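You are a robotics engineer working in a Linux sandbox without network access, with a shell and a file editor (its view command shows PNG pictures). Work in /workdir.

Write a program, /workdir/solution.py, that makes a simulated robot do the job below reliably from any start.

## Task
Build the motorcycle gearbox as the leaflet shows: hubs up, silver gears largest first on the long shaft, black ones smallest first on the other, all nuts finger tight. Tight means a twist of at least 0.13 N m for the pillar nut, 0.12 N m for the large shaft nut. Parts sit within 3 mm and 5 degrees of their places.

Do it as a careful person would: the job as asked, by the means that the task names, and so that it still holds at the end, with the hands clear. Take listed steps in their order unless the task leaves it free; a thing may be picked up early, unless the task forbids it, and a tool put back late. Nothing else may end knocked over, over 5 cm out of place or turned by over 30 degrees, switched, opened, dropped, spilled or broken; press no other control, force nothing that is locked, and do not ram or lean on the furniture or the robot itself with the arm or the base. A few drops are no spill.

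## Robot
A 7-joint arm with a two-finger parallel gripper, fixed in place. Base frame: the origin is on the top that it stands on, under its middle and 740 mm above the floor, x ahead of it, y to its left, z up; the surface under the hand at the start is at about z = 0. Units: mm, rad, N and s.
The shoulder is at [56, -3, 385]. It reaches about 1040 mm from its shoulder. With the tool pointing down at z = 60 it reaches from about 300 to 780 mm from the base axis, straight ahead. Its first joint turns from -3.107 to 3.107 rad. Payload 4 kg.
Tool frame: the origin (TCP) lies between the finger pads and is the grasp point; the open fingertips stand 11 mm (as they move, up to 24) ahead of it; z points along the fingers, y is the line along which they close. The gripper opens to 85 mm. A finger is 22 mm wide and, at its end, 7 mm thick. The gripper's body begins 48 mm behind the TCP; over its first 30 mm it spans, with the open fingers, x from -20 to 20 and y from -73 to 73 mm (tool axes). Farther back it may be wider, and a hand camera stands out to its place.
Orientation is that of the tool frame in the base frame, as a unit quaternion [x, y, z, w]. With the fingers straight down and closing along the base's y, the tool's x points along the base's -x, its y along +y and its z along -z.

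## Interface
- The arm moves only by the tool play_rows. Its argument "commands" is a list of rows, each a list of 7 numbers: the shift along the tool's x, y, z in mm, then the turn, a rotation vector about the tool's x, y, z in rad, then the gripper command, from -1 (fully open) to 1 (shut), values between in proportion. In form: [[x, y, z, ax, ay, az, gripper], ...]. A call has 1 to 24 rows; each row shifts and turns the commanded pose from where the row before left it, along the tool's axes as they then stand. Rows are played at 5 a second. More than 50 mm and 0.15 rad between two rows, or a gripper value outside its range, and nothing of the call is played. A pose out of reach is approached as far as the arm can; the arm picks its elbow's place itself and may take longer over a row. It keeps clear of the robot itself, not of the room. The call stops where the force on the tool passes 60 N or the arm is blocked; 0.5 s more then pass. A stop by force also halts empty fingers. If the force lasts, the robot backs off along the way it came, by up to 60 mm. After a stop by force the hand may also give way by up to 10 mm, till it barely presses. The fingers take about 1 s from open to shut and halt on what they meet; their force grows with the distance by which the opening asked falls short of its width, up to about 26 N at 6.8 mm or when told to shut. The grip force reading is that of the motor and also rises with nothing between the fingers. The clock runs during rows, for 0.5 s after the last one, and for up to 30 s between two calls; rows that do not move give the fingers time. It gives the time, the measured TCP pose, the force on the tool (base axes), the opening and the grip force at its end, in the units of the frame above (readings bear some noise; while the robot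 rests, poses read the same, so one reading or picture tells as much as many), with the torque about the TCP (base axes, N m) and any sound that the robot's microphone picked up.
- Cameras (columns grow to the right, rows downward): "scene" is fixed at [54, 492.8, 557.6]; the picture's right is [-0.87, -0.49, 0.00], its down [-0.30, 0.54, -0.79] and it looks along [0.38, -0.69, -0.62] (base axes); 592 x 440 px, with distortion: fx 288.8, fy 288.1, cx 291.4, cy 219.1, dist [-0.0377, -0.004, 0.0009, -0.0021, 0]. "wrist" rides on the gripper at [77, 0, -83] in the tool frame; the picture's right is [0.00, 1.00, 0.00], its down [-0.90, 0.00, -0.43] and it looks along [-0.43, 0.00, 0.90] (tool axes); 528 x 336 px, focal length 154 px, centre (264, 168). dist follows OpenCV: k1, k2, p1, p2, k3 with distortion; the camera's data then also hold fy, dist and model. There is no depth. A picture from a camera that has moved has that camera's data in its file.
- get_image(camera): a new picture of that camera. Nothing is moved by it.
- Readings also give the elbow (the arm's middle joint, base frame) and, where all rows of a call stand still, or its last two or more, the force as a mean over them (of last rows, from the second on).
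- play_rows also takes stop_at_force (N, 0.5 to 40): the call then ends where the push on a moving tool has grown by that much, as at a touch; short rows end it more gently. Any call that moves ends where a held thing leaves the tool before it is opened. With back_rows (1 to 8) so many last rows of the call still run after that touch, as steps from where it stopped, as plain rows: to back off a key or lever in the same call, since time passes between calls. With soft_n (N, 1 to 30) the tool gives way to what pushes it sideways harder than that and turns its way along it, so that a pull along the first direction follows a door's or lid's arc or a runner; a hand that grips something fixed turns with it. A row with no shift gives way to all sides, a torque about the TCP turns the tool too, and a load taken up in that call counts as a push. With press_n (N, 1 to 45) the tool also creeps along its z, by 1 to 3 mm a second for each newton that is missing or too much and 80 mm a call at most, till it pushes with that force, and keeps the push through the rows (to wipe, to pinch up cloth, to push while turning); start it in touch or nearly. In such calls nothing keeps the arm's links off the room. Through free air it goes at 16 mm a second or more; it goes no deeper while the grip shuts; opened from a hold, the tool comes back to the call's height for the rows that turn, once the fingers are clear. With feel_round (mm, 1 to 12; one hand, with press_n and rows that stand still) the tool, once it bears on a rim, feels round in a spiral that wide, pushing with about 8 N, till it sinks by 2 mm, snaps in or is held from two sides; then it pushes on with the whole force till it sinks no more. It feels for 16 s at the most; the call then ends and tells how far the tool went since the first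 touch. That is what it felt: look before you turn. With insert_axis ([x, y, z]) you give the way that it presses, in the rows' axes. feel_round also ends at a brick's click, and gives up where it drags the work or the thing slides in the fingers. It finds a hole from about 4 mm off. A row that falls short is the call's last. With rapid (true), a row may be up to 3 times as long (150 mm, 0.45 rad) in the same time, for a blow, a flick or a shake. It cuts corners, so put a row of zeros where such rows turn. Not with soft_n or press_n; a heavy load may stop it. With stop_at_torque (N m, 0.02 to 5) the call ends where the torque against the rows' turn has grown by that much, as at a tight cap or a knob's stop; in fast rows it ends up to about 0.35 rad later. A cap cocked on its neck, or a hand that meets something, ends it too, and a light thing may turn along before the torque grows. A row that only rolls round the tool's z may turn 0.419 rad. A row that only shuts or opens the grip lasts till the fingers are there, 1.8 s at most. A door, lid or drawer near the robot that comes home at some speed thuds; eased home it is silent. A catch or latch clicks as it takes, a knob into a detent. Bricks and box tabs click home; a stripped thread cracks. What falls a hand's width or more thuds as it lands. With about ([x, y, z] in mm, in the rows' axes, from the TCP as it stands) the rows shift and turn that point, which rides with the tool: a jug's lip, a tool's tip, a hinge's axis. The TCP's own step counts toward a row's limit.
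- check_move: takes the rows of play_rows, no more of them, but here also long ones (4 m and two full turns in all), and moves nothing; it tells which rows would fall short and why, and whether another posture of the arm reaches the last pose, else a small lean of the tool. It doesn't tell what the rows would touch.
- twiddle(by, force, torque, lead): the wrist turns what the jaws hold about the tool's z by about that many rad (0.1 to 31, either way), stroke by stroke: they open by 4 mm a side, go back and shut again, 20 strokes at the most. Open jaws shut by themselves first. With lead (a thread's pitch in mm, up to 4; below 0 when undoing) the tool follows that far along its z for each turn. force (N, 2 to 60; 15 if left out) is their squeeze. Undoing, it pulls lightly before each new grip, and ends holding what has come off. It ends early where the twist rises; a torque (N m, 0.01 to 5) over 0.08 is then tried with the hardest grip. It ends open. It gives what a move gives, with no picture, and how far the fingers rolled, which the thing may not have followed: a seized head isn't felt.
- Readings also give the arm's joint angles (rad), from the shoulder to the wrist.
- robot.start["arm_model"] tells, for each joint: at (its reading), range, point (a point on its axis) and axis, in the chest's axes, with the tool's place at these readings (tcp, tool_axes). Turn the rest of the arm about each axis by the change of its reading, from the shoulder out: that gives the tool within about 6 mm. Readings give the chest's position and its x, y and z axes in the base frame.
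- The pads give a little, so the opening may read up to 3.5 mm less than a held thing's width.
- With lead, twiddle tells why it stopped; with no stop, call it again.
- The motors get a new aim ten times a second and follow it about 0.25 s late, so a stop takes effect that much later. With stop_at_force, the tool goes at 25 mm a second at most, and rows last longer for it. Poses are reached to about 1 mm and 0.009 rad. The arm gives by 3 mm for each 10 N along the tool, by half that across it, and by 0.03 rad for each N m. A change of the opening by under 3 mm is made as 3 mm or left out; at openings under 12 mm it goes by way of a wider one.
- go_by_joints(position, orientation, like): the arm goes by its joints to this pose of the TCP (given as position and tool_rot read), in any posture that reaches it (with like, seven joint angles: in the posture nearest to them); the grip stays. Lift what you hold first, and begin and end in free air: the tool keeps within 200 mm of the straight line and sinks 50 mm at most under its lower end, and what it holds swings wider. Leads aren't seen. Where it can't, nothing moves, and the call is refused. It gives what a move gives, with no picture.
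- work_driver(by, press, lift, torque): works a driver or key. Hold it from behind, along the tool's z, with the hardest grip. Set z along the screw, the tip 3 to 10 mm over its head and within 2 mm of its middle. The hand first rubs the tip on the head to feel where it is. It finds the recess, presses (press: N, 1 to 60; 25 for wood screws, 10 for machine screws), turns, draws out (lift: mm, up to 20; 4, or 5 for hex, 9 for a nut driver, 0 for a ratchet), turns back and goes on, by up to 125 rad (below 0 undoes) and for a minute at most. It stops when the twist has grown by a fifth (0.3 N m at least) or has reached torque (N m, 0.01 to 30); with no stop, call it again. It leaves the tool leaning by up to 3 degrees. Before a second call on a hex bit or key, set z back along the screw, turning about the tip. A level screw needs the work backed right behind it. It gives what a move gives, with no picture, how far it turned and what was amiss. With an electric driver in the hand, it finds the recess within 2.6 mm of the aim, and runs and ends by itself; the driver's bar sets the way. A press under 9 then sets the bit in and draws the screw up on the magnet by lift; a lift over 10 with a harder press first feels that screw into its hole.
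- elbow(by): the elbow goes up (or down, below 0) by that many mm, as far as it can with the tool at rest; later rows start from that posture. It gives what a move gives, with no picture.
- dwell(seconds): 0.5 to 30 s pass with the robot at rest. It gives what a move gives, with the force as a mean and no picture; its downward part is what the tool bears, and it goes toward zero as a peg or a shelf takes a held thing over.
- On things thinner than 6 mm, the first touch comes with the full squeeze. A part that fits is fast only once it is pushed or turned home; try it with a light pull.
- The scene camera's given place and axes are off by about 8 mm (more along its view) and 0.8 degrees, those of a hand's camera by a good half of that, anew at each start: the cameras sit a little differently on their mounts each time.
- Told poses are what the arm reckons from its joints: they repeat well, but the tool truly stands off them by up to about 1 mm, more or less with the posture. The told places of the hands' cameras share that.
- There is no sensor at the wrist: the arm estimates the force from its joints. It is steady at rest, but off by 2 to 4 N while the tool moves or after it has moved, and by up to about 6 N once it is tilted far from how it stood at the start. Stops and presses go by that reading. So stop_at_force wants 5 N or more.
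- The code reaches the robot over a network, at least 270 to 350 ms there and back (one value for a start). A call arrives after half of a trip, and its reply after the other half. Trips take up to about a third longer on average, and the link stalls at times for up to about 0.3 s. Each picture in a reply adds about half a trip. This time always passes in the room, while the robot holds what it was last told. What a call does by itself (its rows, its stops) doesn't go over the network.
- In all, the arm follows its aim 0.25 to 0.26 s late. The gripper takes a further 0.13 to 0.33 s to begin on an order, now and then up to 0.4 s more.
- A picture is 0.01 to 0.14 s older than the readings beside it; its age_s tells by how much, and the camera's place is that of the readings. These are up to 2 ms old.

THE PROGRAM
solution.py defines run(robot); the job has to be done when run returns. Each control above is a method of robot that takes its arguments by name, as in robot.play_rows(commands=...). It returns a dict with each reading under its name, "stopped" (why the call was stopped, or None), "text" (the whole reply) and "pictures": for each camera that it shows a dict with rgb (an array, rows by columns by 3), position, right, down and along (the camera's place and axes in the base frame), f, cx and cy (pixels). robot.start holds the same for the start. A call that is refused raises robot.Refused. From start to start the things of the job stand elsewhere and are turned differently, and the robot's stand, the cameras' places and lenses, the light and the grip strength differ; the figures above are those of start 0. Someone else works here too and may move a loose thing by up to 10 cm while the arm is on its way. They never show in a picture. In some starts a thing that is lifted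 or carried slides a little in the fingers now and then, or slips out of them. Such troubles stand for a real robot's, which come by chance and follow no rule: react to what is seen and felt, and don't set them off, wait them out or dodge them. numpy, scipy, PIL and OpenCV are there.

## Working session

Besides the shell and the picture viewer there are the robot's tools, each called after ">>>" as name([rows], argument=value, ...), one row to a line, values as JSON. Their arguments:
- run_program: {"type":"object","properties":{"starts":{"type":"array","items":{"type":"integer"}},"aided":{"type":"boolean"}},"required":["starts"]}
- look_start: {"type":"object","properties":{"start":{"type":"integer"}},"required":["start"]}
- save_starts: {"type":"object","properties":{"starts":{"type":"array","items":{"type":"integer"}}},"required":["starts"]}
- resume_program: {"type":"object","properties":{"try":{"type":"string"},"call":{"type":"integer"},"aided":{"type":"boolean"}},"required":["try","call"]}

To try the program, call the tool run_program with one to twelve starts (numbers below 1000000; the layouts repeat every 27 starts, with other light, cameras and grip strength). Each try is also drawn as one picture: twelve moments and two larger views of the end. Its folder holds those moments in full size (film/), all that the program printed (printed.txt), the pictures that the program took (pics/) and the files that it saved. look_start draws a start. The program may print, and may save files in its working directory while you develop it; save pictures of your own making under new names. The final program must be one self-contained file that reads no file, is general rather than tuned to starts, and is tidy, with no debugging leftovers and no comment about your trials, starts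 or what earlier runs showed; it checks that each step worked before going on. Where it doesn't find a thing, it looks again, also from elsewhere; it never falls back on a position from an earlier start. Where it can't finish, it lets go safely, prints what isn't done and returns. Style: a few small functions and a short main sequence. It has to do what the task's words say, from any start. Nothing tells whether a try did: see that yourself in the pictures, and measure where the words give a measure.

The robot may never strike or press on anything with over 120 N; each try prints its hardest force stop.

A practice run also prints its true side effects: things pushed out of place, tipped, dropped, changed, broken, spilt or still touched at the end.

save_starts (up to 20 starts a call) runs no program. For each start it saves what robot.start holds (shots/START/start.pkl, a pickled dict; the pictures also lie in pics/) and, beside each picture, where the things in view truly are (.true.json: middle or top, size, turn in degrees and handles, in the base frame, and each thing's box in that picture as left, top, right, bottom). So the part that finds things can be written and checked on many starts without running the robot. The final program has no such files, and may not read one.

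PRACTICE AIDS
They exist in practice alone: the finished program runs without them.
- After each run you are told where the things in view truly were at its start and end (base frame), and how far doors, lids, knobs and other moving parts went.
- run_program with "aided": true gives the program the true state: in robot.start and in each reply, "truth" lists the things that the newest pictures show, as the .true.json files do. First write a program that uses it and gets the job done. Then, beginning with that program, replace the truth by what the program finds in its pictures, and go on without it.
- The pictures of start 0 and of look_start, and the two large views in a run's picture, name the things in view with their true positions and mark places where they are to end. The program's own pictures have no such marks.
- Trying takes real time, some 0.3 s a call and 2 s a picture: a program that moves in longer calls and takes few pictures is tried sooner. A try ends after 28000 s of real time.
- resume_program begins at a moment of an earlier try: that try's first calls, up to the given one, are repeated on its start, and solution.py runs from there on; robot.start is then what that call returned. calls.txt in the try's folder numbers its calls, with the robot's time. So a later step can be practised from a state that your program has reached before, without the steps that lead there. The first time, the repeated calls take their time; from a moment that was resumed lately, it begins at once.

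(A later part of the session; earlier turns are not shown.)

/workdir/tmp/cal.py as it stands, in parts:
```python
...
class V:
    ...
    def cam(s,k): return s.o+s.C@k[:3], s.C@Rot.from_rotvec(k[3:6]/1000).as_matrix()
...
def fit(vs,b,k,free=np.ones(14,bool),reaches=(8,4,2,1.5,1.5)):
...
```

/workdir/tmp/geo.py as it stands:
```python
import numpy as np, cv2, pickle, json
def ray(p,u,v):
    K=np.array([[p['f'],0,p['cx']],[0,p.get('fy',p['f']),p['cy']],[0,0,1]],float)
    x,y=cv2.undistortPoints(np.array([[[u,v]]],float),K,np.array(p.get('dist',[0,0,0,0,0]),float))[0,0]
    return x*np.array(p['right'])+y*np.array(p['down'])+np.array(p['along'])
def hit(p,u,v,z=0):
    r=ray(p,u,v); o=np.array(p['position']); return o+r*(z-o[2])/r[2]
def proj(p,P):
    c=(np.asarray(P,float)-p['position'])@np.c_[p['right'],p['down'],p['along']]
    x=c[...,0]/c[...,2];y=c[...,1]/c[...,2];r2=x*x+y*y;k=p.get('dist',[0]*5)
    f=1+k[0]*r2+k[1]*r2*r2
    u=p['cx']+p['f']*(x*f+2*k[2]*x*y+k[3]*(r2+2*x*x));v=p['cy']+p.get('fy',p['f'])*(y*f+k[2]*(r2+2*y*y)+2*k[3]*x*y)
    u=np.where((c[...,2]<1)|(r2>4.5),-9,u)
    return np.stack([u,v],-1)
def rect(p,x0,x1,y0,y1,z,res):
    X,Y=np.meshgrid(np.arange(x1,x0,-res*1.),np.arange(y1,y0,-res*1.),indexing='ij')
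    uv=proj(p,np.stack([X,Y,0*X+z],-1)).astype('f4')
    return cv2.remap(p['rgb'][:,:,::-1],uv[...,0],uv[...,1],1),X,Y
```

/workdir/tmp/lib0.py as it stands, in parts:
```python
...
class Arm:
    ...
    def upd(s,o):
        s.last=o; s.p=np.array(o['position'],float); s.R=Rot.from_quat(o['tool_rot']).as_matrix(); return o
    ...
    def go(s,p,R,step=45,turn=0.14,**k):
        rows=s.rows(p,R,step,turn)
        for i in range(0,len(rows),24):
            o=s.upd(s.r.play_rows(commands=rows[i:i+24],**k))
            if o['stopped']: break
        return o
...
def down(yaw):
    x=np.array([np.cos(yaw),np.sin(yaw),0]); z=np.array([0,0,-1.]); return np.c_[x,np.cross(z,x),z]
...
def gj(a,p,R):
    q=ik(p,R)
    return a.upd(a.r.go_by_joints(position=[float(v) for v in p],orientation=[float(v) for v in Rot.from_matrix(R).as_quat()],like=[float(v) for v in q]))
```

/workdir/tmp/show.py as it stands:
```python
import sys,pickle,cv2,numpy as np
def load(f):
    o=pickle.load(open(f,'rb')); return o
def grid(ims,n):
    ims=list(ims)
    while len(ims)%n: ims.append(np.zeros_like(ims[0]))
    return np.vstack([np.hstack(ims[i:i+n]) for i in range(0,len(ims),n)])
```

```bash
cd /workdir; cat > tmp/cal4.py <<'E'
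from cal import *
for s in (13,67,94):
    vs=[V(load(f'runs/006_start{s}/b{i}.pkl')) for i in range(18)]
    Ct=np.c_[[0,1,0],[-0.9025,0,-0.4308],[-0.4308,0,0.9025]]
    print(np.array([v.o-v.C@Ct.T@[77,0,-83]-v.tp for v in vs]).T)
    A=np.vstack([np.c_[v.C@Ct.T,np.eye(3)] for v in vs]); b=np.concatenate([v.o-v.tp for v in vs]); x=np.linalg.lstsq(A,b,rcond=None)[0]; print(x,(A@x-b).std())
    print(np.mean([v.tR.T@v.C for v in vs],0)*1000)
D='runs/007_start13/'
ims=[load(D+f'g{g}.pkl')['pictures']['wrist']['rgb'][130:,:,::-1] for g in (-1,-.5,0,.3,.5,1)]
ims=[cv2.resize((255*(i/255)**.6).astype('u1'),None,fx=1.6,fy=1.6,interpolation=cv2.INTER_CUBIC) for i in ims]
cv2.imwrite('tmp/a.png',grid(ims,2))
from geo import proj
ims=[]
for n,yaw in (('s-1',0),('s0.3',0),('s1',0),('s_a',90),('s_c',-90),('s_b',45)):
    p=load(D+n+'.pkl')['pictures']['scene']; ims.append((255*(p['rgb'][:,:,::-1]/255)**.6).astype('u1'))
cv2.imwrite('tmp/b.png',grid(ims,3))
E
python3 tmp/cal4.py
```

```text
[[ 1.05  0.61  0.61  0.51  0.7   0.5   0.09  0.23  0.55  0.11  0.22  0.36  0.71  0.73  0.53  0.31  0.3   0.03]
 [-0.62 -1.11 -0.85 -0.61 -0.6  -1.   -0.62 -0.87 -0.8   0.04 -0.78 -0.46 -0.25 -0.56 -0.8  -0.9  -0.31 -0.75]
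 [ 0.43  0.91  0.25  0.6   0.76  0.67  0.84  0.96  0.57  0.32  0.29  1.02  0.36  0.92  0.34  0.63  0.42  0.68]]
[ 76.8    0.12 -82.99   0.49  -0.63   0.6 ] 0.2230198807307745
[[   0.64 -902.78 -430.11]
 [1000.02    0.49    0.43]
 [  -0.17 -430.12  902.79]]
[[ 1.    1.07  1.36  0.96  1.08  0.92  0.7   0.95  1.01  0.72  1.07  0.97  1.08  1.22  0.85  0.83  1.24  0.84]
 [-0.09 -0.17 -0.51 -0.49  0.08  0.04  0.03  0.22 -0.17 -0.21  0.11  0.1  -0.07 -0.03 -0.04 -0.07  0.14  0.02]
 [ 0.82  1.09  0.6   0.78  0.45  0.38  0.52  0.97  0.74  0.92  0.71  0.4   0.61  0.96  0.53  0.63  0.59  0.94]]
[ 76.87  -0.02 -82.9    1.02  -0.07   0.79] 0.17131192612003324
[[  -0.92 -902.94 -429.79]
 [1000.     -0.77   -0.5 ]
 [   0.13 -429.79  902.96]]
[[-1.   -0.51 -0.51 -0.66 -0.69 -0.54 -0.73 -0.88 -0.52 -0.5  -0.47 -0.32 -0.53 -0.15 -0.38 -0.58 -0.25 -0.8 ]
 [-0.53 -0.72 -0.44 -0.73 -0.36 -0.15 -0.1  -0.28 -0.19  0.12 -0.3  -0.08 -0.37 -0.27 -0.52 -0.29 -0.36 -0.33]
 [ 0.61  0.81  0.52  0.61  0.27  0.79  0.45  0.7   0.43  0.78  0.4   1.    0.7   0.99  0.4   0.75  0.73  0.98]]
[ 76.84  -0.12 -82.93  -0.53  -0.35   0.71] 0.17503601632845905
[[  -0.23 -902.79 -430.07]
 [1000.     -0.29    0.06]
 [  -0.2  -430.06  902.8 ]]
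```

View /workdir/tmp/a.png

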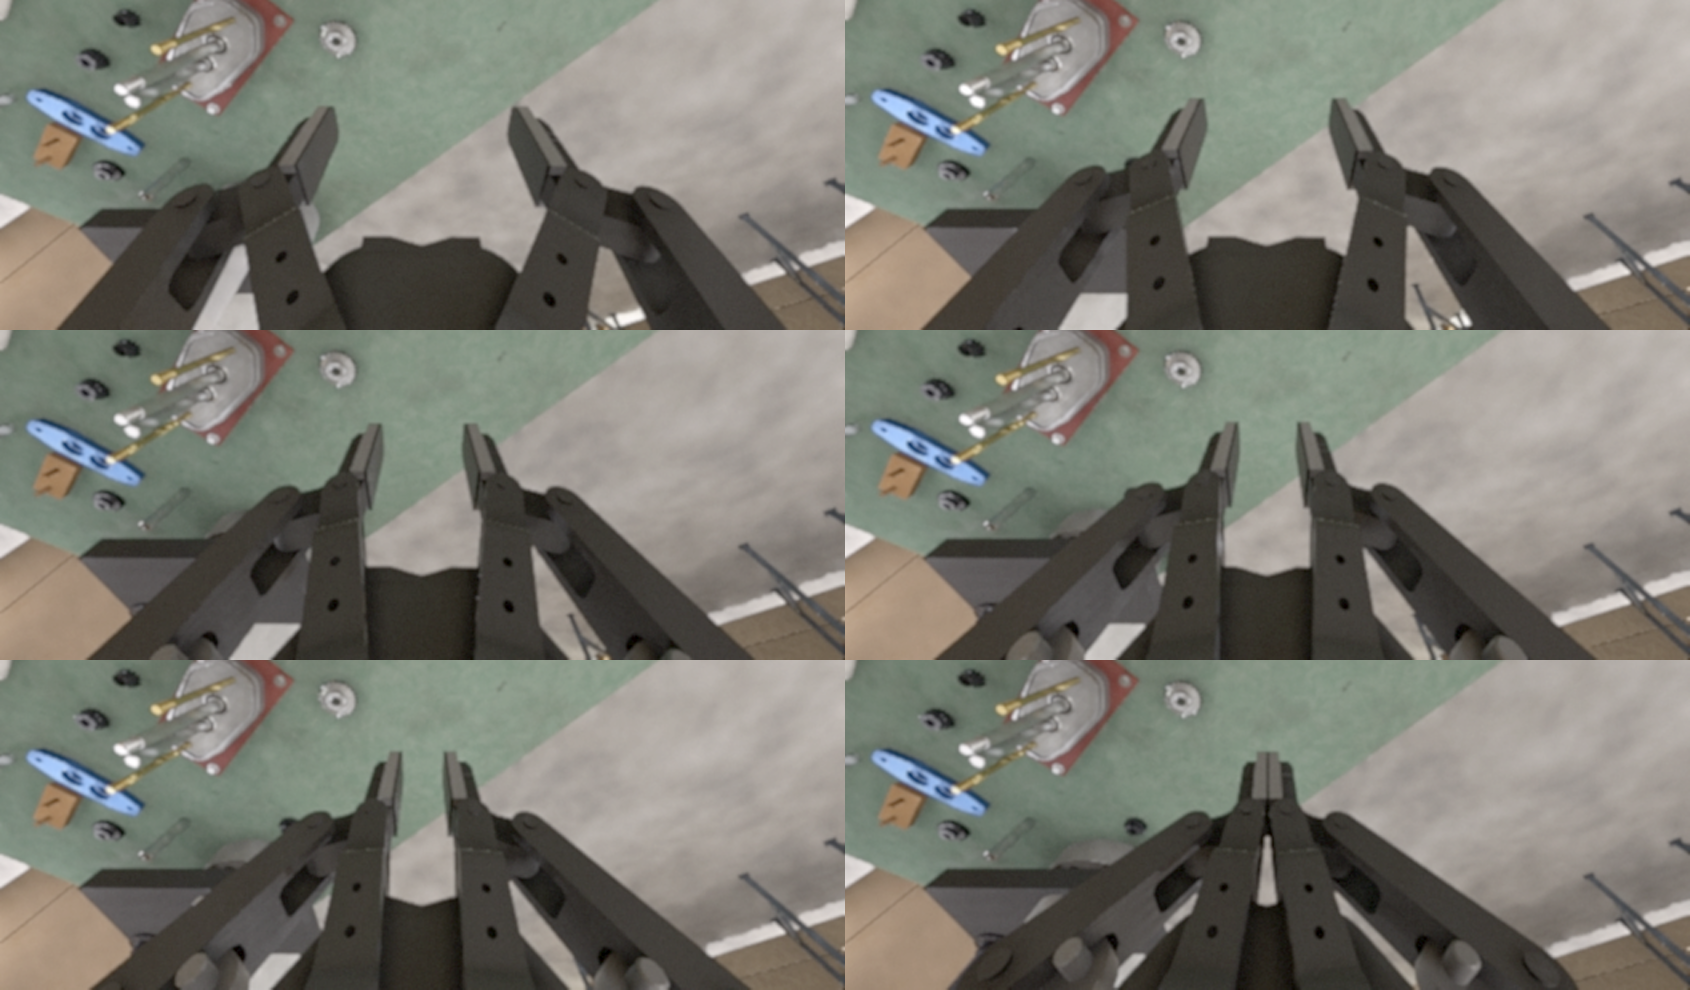

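View /workdir/tmp/b.png

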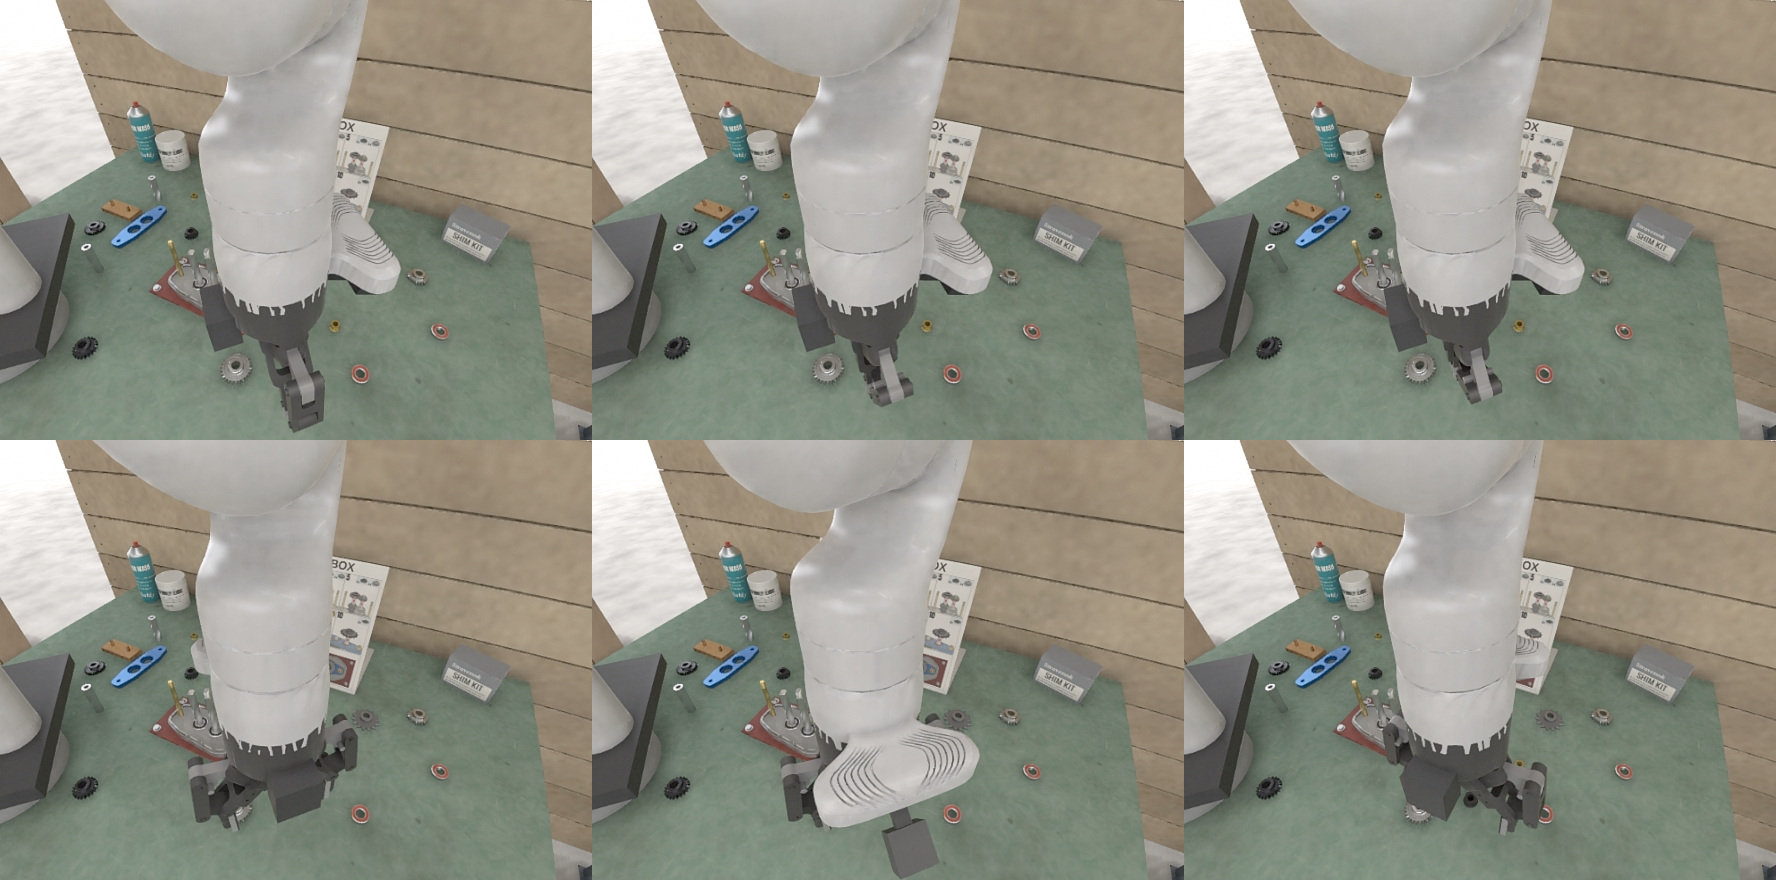

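```bash
cd /workdir; python3 - <<'E'
import sys; sys.path.insert(0,'tmp')
from geo import *; from show import grid
from scipy.spatial.transform import Rotation as Rot
ims=[]
for s,ax in ((26,0),(13,0),(6,0),(16,0),(7,1),(17,1)):
    d=pickle.load(open(f'shots/{s}/start.pkl','rb')); p=d['pictures']['scene']; R=Rot.from_quat(d['tool_rot']).as_matrix()
    A,Z=np.meshgrid(np.arange(-150,150,.5),np.arange(-330,50,.5))
    P=np.array(d['position'])+A[...,None]*R[:,ax]+Z[...,None]*R[:,2]
    uv=proj(p,P).astype('f4'); im=cv2.remap(p['rgb'][:,:,::-1],uv[...,0],uv[...,1],cv2.INTER_CUBIC); im=(255*(im/255)**.6).astype('u1')
    for k in range(0,600,100): im[::4,k]=(0,255,255)
    for k in range(60,760,100): im[k,::4]=(0,255,255)
    print(s,R.T@(p['position']-d['position']))
    ims.append(im)
cv2.imwrite('tmp/a.png',grid(ims,3))
E
```

```text
26 [  27.82016594 -474.17288678 -163.50694728]
13 [ 134.14493126 -576.         -227.66874493]
6 [  57.24288366 -928.61634288 -341.3       ]
16 [  66.5  896.8 -335.1]
7 [ 408.4001826  -499.3998174  -150.18259963]
17 [ 398.60311899  558.39688101 -148.28100624]
```

View /workdir/tmp/a.png

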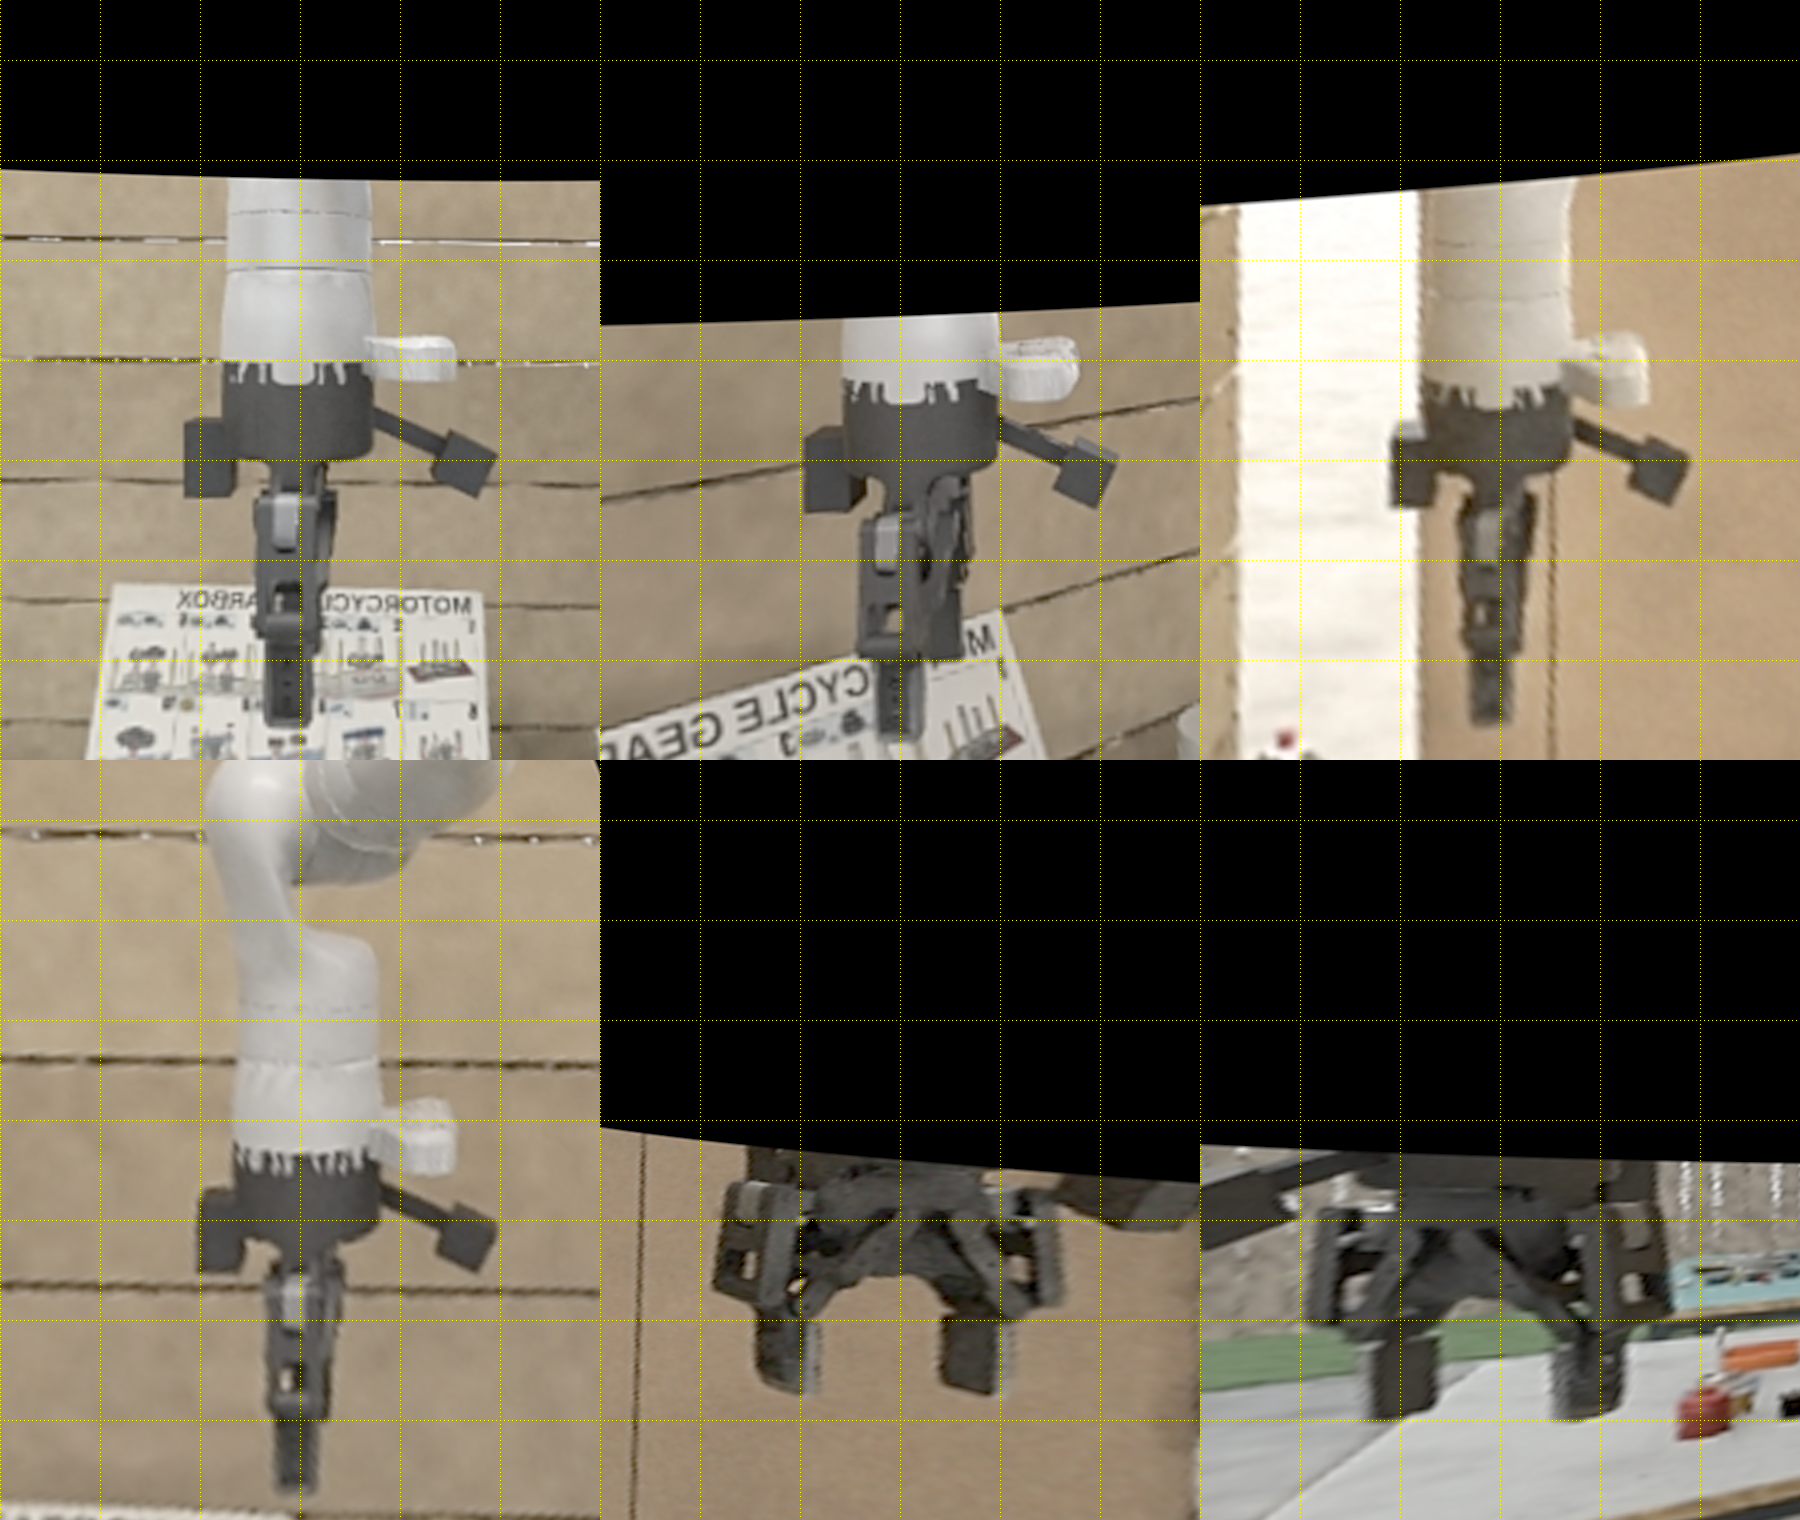

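```bash
cd /workdir; cat > tmp/dense.py <<'E'
from cal import *
import time
def green(im):
    s=cv2.GaussianBlur(im,(0,0),1.2)+4; l=np.log(s); a=l[...,1]-l[...,0]; b=l[...,1]-l[...,2]
    return a,b
def table_mask(v):
    a,b=green(v.im); sel=(a>0.03)&(b>0.05); a0,b0=np.median(a[sel]),np.median(b[sel])
    return (a>a0*.5)&(b>b0*.5)&(b<b0*1.6)
def dense(vs,k,centre,free,res=2.,half=330,perview=False,sig=(5,4,3,2,2,2,2,2,2,2,2,2)):
    X,Y=np.meshgrid(np.arange(-half,half,res)+centre[0],np.arange(-half,half,res)+centre[1]); P=np.stack([X,Y,0*X],-1)
    L=[np.log(v.im.sum(2)+10) for v in vs]; M=[cv2.erode(table_mask(v).astype('u1'),np.ones((7,7)),borderValue=0).astype('f4') for v in vs]
    n=len(vs); off=np.zeros((n,2))
    for s in sig:
        I=[];W=[];D=[]
        for v,l,m,o in zip(vs,L,M,off):
            Q=P+[*o,0]
            uv=v.proj(Q,k).astype('f4'); oo,C=v.cam(k); dep=(Q-oo)@C[:,2]; dist=np.linalg.norm(Q-oo,axis=-1)
            w=cv2.remap(m,uv[...,0],uv[...,1],1)*(dep>10)*(dist<2*oo[2]); w=w.astype('f4'); g=cv2.remap(l,uv[...,0],uv[...,1],1)
            def nb(q): return cv2.GaussianBlur(g*w,(0,0),q/res)/(cv2.GaussianBlur(w,(0,0),q/res)+1e-4)
            I.append(np.clip(nb(s)-nb(s*4),-.05,.05)); W.append((cv2.GaussianBlur(w,(0,0),2*s/res)>.9)*w)
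            d=[]
            ray=(Q-oo)@C
            for j in np.flatnonzero(free):
                kk=k.copy();kk[j]+=.1; o2,C2=v.cam(kk); r=ray*[1,1,(1+kk[6]/1000)/(1+k[6]/1000)]@C2.T
                d.append(((o2+r*(-o2[2]/r[...,2:]))-Q)[...,:2]/.1)
            D.append(np.stack(d,-1))
        I,W,D=np.array(I),np.array(W),np.array(D); Ws=W.sum(0)+1e-6
        T=(W*I).sum(0)/Ws; G=np.array([np.stack(np.gradient(i,res)[::-1],-1) for i in I]); G=(W[...,None]*G).sum(0)/Ws[...,None]
        J=(D*G[None,...,None]).sum(-2)
        if perview:
            J=np.concatenate([J,np.zeros(J.shape[:-1]+(2*n,),'f4')],-1)
            for i in range(n): J[i,...,free.sum()+2*i:free.sum()+2*i+2]=-G
        J=J-(W[...,None]*J).sum(0)/Ws[...,None]; sel=(W>.9)&(Ws>1.5); J=J[sel]; r=(I-T)[sel]
        H=J.T@J; g=J.T@r
        if perview:
            lam=r.var()*30/0.5**2; idx=np.arange(free.sum(),len(H)); H[idx,idx]+=lam; g[idx]-=lam*off.ravel()
        st=np.linalg.solve(H,g)*1.3; k=k.copy(); k[free]+=st[:free.sum()]
        if perview: off+=st[free.sum():].reshape(n,2)
    return k,off,r.std()/I[sel].std()
if __name__=='__main__':
    for s in (13,67,94):
        vs=[V(load(f'runs/006_start{s}/b{i}.pkl')) for i in range(18)]
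        for name,sub,fr in (('all+f',vs,7),('all',vs,6),('vert',vs[:14],6),('few',[vs[i] for i in (0,3,5,8,11,13)],6),('low',vs[1:14:2],6)):
            t=time.time(); k,off,q=dense(sub,np.zeros(7),(390,-36),np.arange(7)<fr,res=3.); print(s,name,k,round(q,3),round(time.time()-t,1))
            if name=='all': np.save(f'tmp/k{s}.npy',k)
E
python3 tmp/dense.py
```

```text
13 all+f [ 0.47 -1.04 -5.06  2.66 -7.8   1.96  7.41] 0.397 3.8
13 all [ 0.31 -0.27 -3.1   4.95 -8.    3.82  0.  ] 0.4 3.4
13 vert [  1.77  -0.72  -3.46   3.35 -15.54  16.08   0.  ] 0.388 2.5
13 few [  1.59  -0.71  -3.92   3.06 -13.45  11.62   0.  ] 0.369 1.1
13 low [  3.83   2.9  -23.54   2.84 -25.5   37.12   0.  ] 0.365 1.3
67 all+f [ 2.05 -0.43  1.25 -3.76 -4.08  4.34  2.66] 0.408 3.8
67 all [ 2.   -0.14  1.93 -2.95 -4.13  4.89  0.  ] 0.408 3.3
67 vert [ 2.18 -0.32  1.98 -3.44 -4.81  5.48  0.  ] 0.397 2.4
67 few [ 1.67 -0.35  1.93 -3.53 -0.37 -4.3   0.  ] 0.387 1.1
67 low [  8.06  10.15 -50.36  -3.52 -33.9   66.28   0.  ] 0.391 1.5
94 all+f [ 1.2  -1.04 -2.78  2.23  2.05 -4.19  4.97] 0.636 3.6
94 all [ 1.14 -0.56 -1.53  3.59  1.91 -3.25  0.  ] 0.637 3.1
94 vert [ 1.89 -0.85 -1.06  3.04 -1.65  1.99  0.  ] 0.629 2.5
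94 few [ 1.76 -0.89 -1.47  2.75 -0.75  0.49  0.  ] 0.577 1.0
94 low [  0.34  -3.55  12.36   2.56   8.32 -18.36   0.  ] 0.571 1.3
```

```bash
cd /workdir; cat > tmp/meas.py <<'E'
from cal import *
import sys
s=67
vs=[V(load(f'runs/006_start{s}/b{i}.pkl')) for i in range(18)]; k=np.load(f'tmp/k{s}.npy')
x,r,sd=fit(vs,[390,-36,np.radians(135),230,106,5,0],k,free=np.arange(14)<7); print(x[:7],np.degrees(x[2]))
c=np.array([x[0],x[1],0]); e=-np.array([np.cos(x[2]),np.sin(x[2]),0]); n=np.array([-e[1],e[0],0])
def rec(v,P):
    uv=v.proj(P,k).astype('f4'); return np.clip(cv2.remap(v.im[:,:,::-1],uv[...,0],uv[...,1],cv2.INTER_CUBIC),0,255)
A,Z=np.meshgrid(np.arange(-90,90,.2),np.arange(160,0,-.2)); ims=[]
for i in (15,16):
    im=(255*(rec(vs[i],c+A[...,None]*e+Z[...,None]*[0,0,1])/255)**.7).astype('u1')
    for q in range(0,900,50): im[::6,q]=(0,255,255)
    for q in range(0,800,50): im[q,::6]=(0,255,255); cv2.putText(im,str(160-q//5),(0,q),0,.5,(255,255,255))
    ims.append(im)
A,B=np.meshgrid(np.arange(-135,135,.3),np.arange(60,-60,-.3)); im2=[]
for z in (6,18,20,22):
    im=np.median([rec(v,c+A[...,None]*e+B[...,None]*n+[0,0,z]) for v in vs[:15]],0); im=(255*(im/255)**.7).astype('u1')
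    for q in np.arange(-130,131,10): im[::6,int((q+135)/.3)]=(0,255,255)
    for q in np.arange(-50,51,10): im[int((60-q)/.3),::6]=(0,255,255)
    im2.append(im)
cv2.imwrite('tmp/a.png',np.vstack([grid(ims,2),grid(im2,2)]))
E
python3 tmp/meas.py
```

```text
[390.38 -35.59   2.35 234.08 110.41   5.27   0.36] 134.81015828120263
```

View /workdir/tmp/a.png

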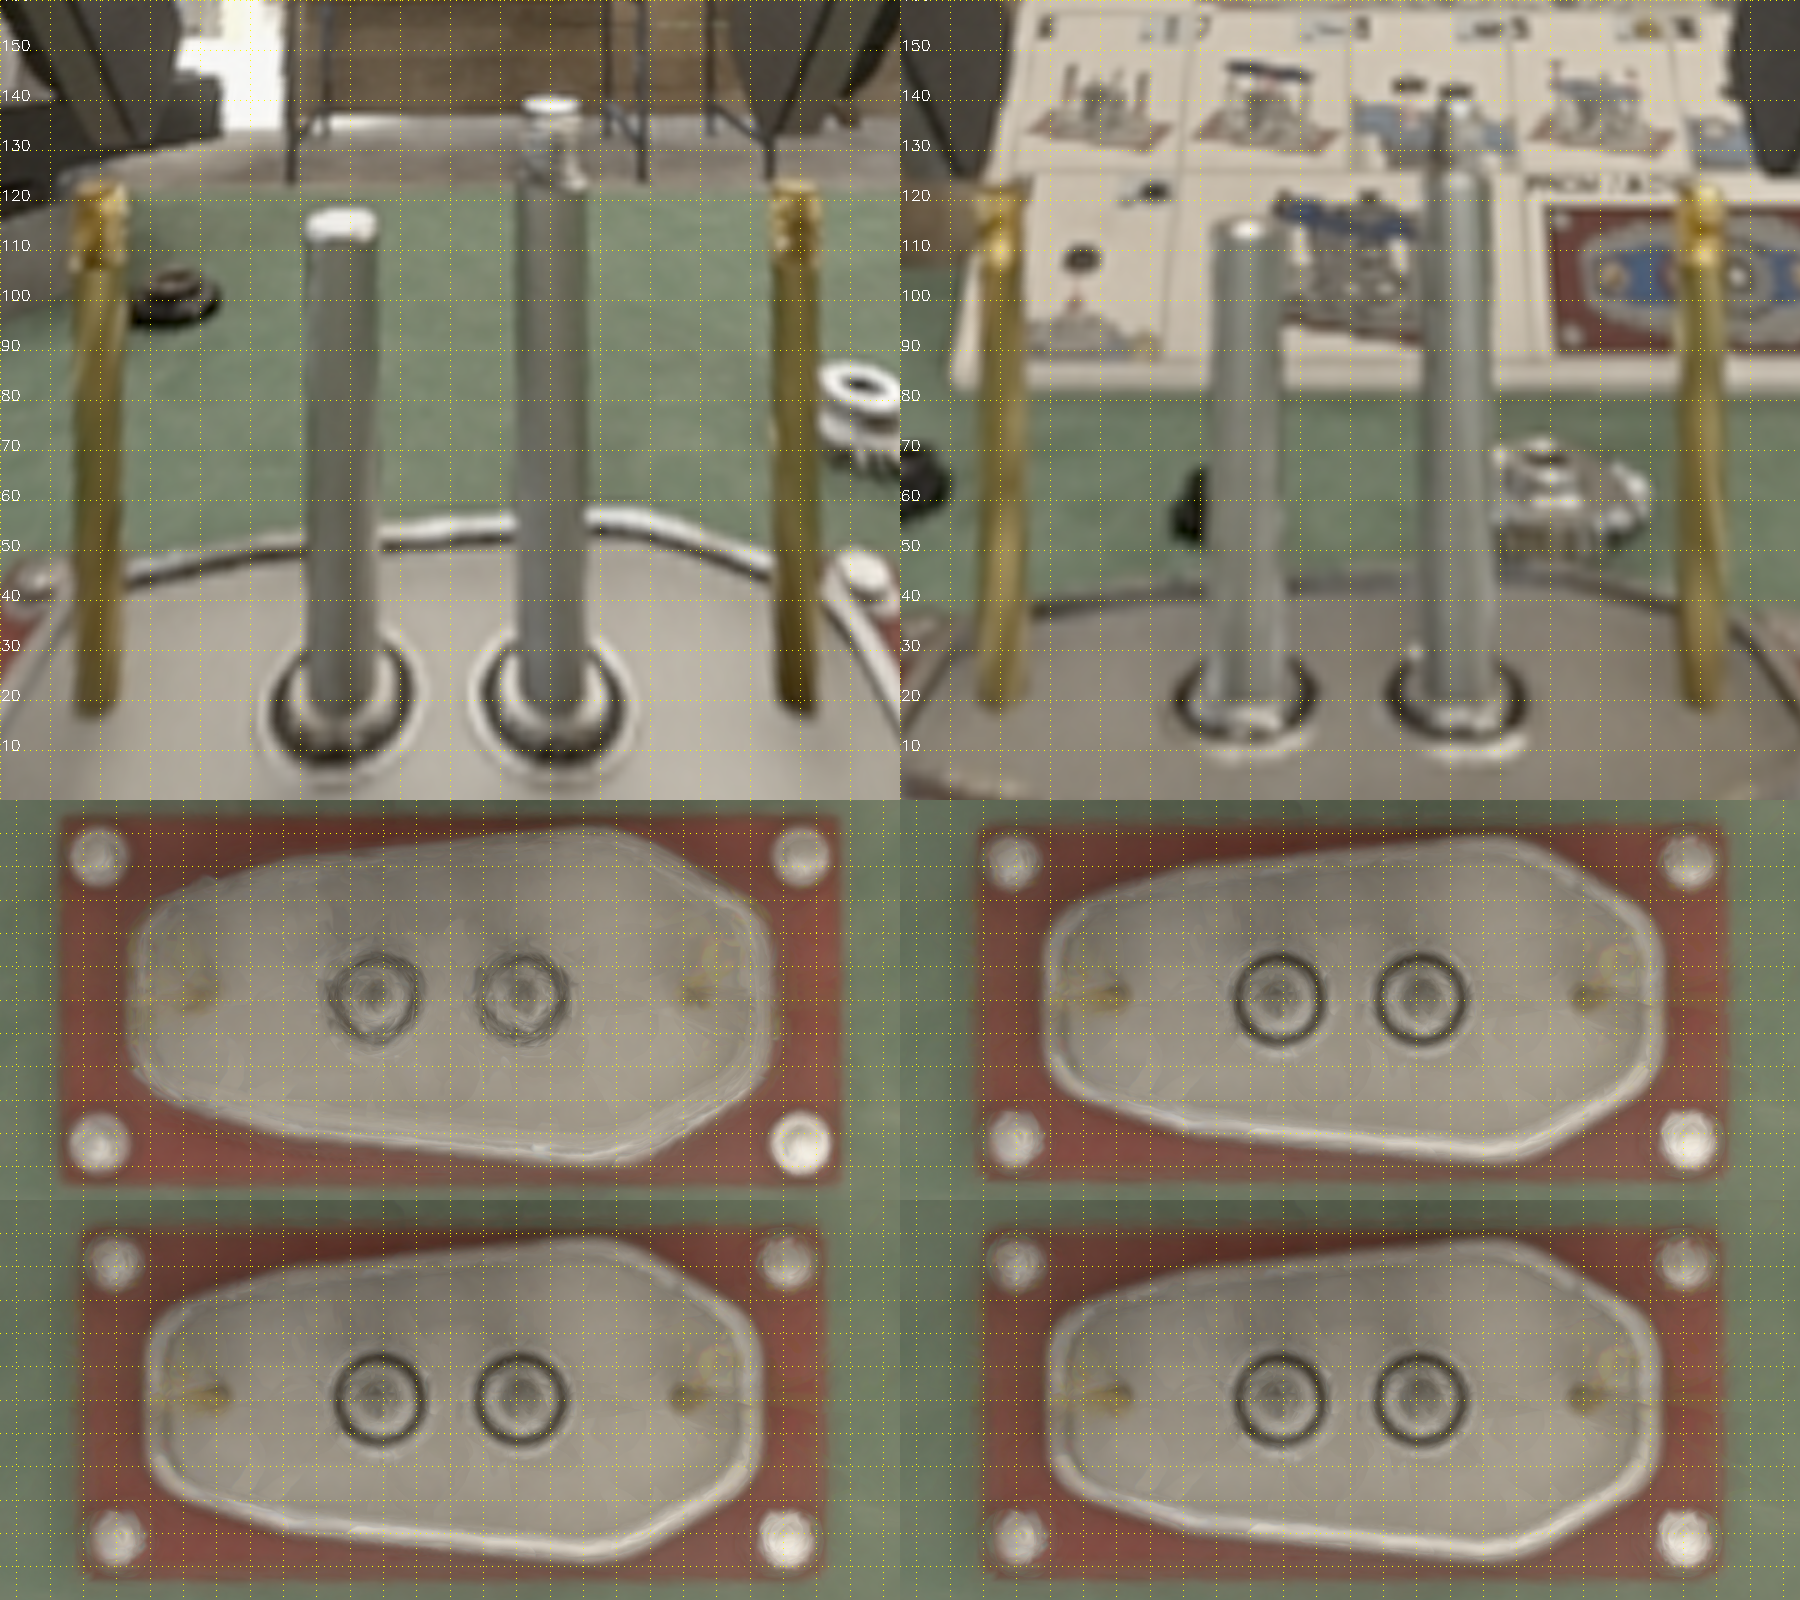

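```bash
cd /workdir; cat >> tmp/lib0.py <<'E'
class X(Arm):
    def __init__(s,robot):
        super().__init__(robot); s.f=open('log.txt','w'); s.k=0
        np.set_printoptions(precision=1,suppress=True,linewidth=200)
    def rep(s,tag):
        o=s.last; std=('clock','position','tool_rot','force','moment','gripper_width','grip_force','joint angles','elbow','joints allow','chest','stops so')
        extra=[l for l in o['text'].split('\n') if not l.startswith(std)]
        print(f"{tag}: t={o['clock']} p={s.p} F={o['force']} M={o['moment']} w={o['gripper_width']} gf={o['grip_force']} q3={o['joint angles'][2]}",*extra,file=s.f,flush=True)
    def tr(s,name):
        print('   ',[(t['centre'],t['yaw'],t['tilt'],t['foot_top_z']) for t in s.last.get('truth',[]) if t['name']==name],file=s.f,flush=True)
    def grip(s,w):
        s.g=float(np.clip(1-2*w/85,-1,1)); s.upd(s.r.play_rows(commands=[[0,0,0,0,0,0,s.g]]))
    def dz(s,d,step=45,**k): return s.go(s.p+[0,0,d],s.R,step=step,**k)
    def pic(s,name):
        im=s.r.get_image(camera='wrist'); pickle.dump(dict(s.last,pictures=im['pictures']),open(name+'.pkl','wb'))
    def still(s,n=2,**k): return s.upd(s.r.play_rows(commands=[[0,0,0,0,0,0,s.g]]*n,**k))
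E
cat tmp/lib0.py > solution.py; cat >> solution.py <<'E'
B=np.array([390.2,-35.6,0]); e=np.array([.7071,-.7071,0])
def run(robot):
    a=X(robot)
    R=down(np.radians(-45))
    gj(a,[480,-120,200],R)
    for w in (85,45,26,0):
        a.grip(w); a.go([480,-130,35],R); a.go([480,-130,0],R,stop_at_force=5); a.rep(f'touch{w}'); a.upd(robot.dwell(seconds=.5)); a.rep('  dwell'); a.dz(15)
    a.dz(170)
    for i,(name,xy,s) in enumerate((('largest silver gear',(519,8),21),('smallest black gear',(436,72),-21),('large silver gear',(407,-217),21),('small black gear',(374,157),-21))):
        a.grip(42); gj(a,[*xy,200],R); a.go([*xy,60],R); a.pic(f'pre{i}')
        a.go([*xy,20],R,stop_at_force=5); a.rep('disc'); a.dz(3.5); a.grip(0); a.rep('grip'); a.pic(f'grip{i}')
        a.go([*xy,200],R); a.rep('lift'); a.tr(name); a.pic(f'held{i}')
        T=B+e*s; top=139 if s>0 else 116
        gj(a,T+[0,0,200],R); a.go(T+[0,0,top+37],R); a.rep('over'); a.tr(name); a.pic(f'over{i}')
        a.go(T+[0,0,top+10],R,stop_at_force=6); a.rep('down'); a.tr(name)
        if a.last['stopped']:
            a.still(press_n=8,feel_round=4); a.rep('feel'); a.tr(name)
        a.go([a.p[0],a.p[1],top-42],R,stop_at_force=8); a.rep('slide'); a.tr(name); a.pic(f'slid{i}')
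        a.grip(36); a.rep('open'); a.tr(name); a.go([a.p[0],a.p[1],200],R); a.rep('up'); a.tr(name); a.pic(f'done{i}')
E
```

```text
(no output)
```

>>> run_program(starts=[67], aided=true)

```text
start 67: the program ran to its end; ended at 150 s after 99 calls; force stops 0; side effects: none; picture: runs/008_start67/film.png
truly, at the start (base frame, mm): largest silver gear middle [519.0, 8.0, 9.0], turned -163.0 degrees; smallest black gear middle [436.0, 72.0, 9.0], turned -43.0 degrees; large silver gear middle [407.0, -217.0, 9.0], turned 116.0 degrees; small black gear middle [374.0, 157.0, 9.0], turned -81.0 degrees; small silver gear middle [830.0, -156.0, 9.0], turned 11.0 degrees; large black gear middle [151.0, -88.0, 9.0], turned 21.0 degrees; smallest silver gear middle [537.0, -145.0, 9.0], turned -78.0 degrees; largest black gear middle [137.0, 267.0, 9.0], turned -98.0 degrees; pillar sleeve middle [159.0, 112.0, 38.0], turned -58.0 degrees; red shaft bearing middle [787.0, -284.0, 5.0], turned 1.0 degrees; pillar sleeve middle [301.0, 349.0, 38.0], turned 30.0 degrees; red shaft bearing middle [604.0, -300.0, 5.0], turned -159.0 degrees; bearing bridge middle [253.0, 234.0, 6.0], turned 42.0 degrees; front sprocket middle [718.0, -120.0, 8.0], turned -79.0 degrees; pillar nut middle [401.0, 320.0, 6.0], turned -84.0 degrees; pillar nut middle [604.0, -201.0, 6.0], turned 71.0 degrees
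truly, at the end (base frame, mm): largest silver gear middle [404.0, -50.0, 32.0], turned -160.0 degrees; large silver gear middle [404.0, -50.0, 50.0], turned 123.0 degrees; small black gear middle [374.0, -20.0, 50.0], turned -82.0 degrees; small silver gear middle [830.0, -156.0, 9.0], turned 11.0 degrees; large black gear middle [151.0, -88.0, 9.0], turned 21.0 degrees; smallest silver gear middle [537.0, -145.0, 9.0], turned -78.0 degrees; largest black gear middle [137.0, 267.0, 9.0], turned -98.0 degrees; pillar sleeve middle [159.0, 112.0, 38.0], turned -58.0 degrees; red shaft bearing middle [787.0, -284.0, 5.0], turned 1.0 degrees; red shaft bearing middle [604.0, -300.0, 5.0], turned -159.0 degrees; bearing bridge middle [253.0, 234.0, 6.0], turned 42.0 degrees; front sprocket middle [718.0, -120.0, 8.0], turned -79.0 degrees; pillar nut middle [401.0, 320.0, 6.0], turned -84.0 degrees; pillar nut middle [604.0, -201.0, 6.0], turned 71.0 degrees; large shaft nut middle [494.0, -231.0, 6.0], turned -164.0 degrees; leaflet middle [651.0, 171.0, 133.0], turned -45.0 degrees
```

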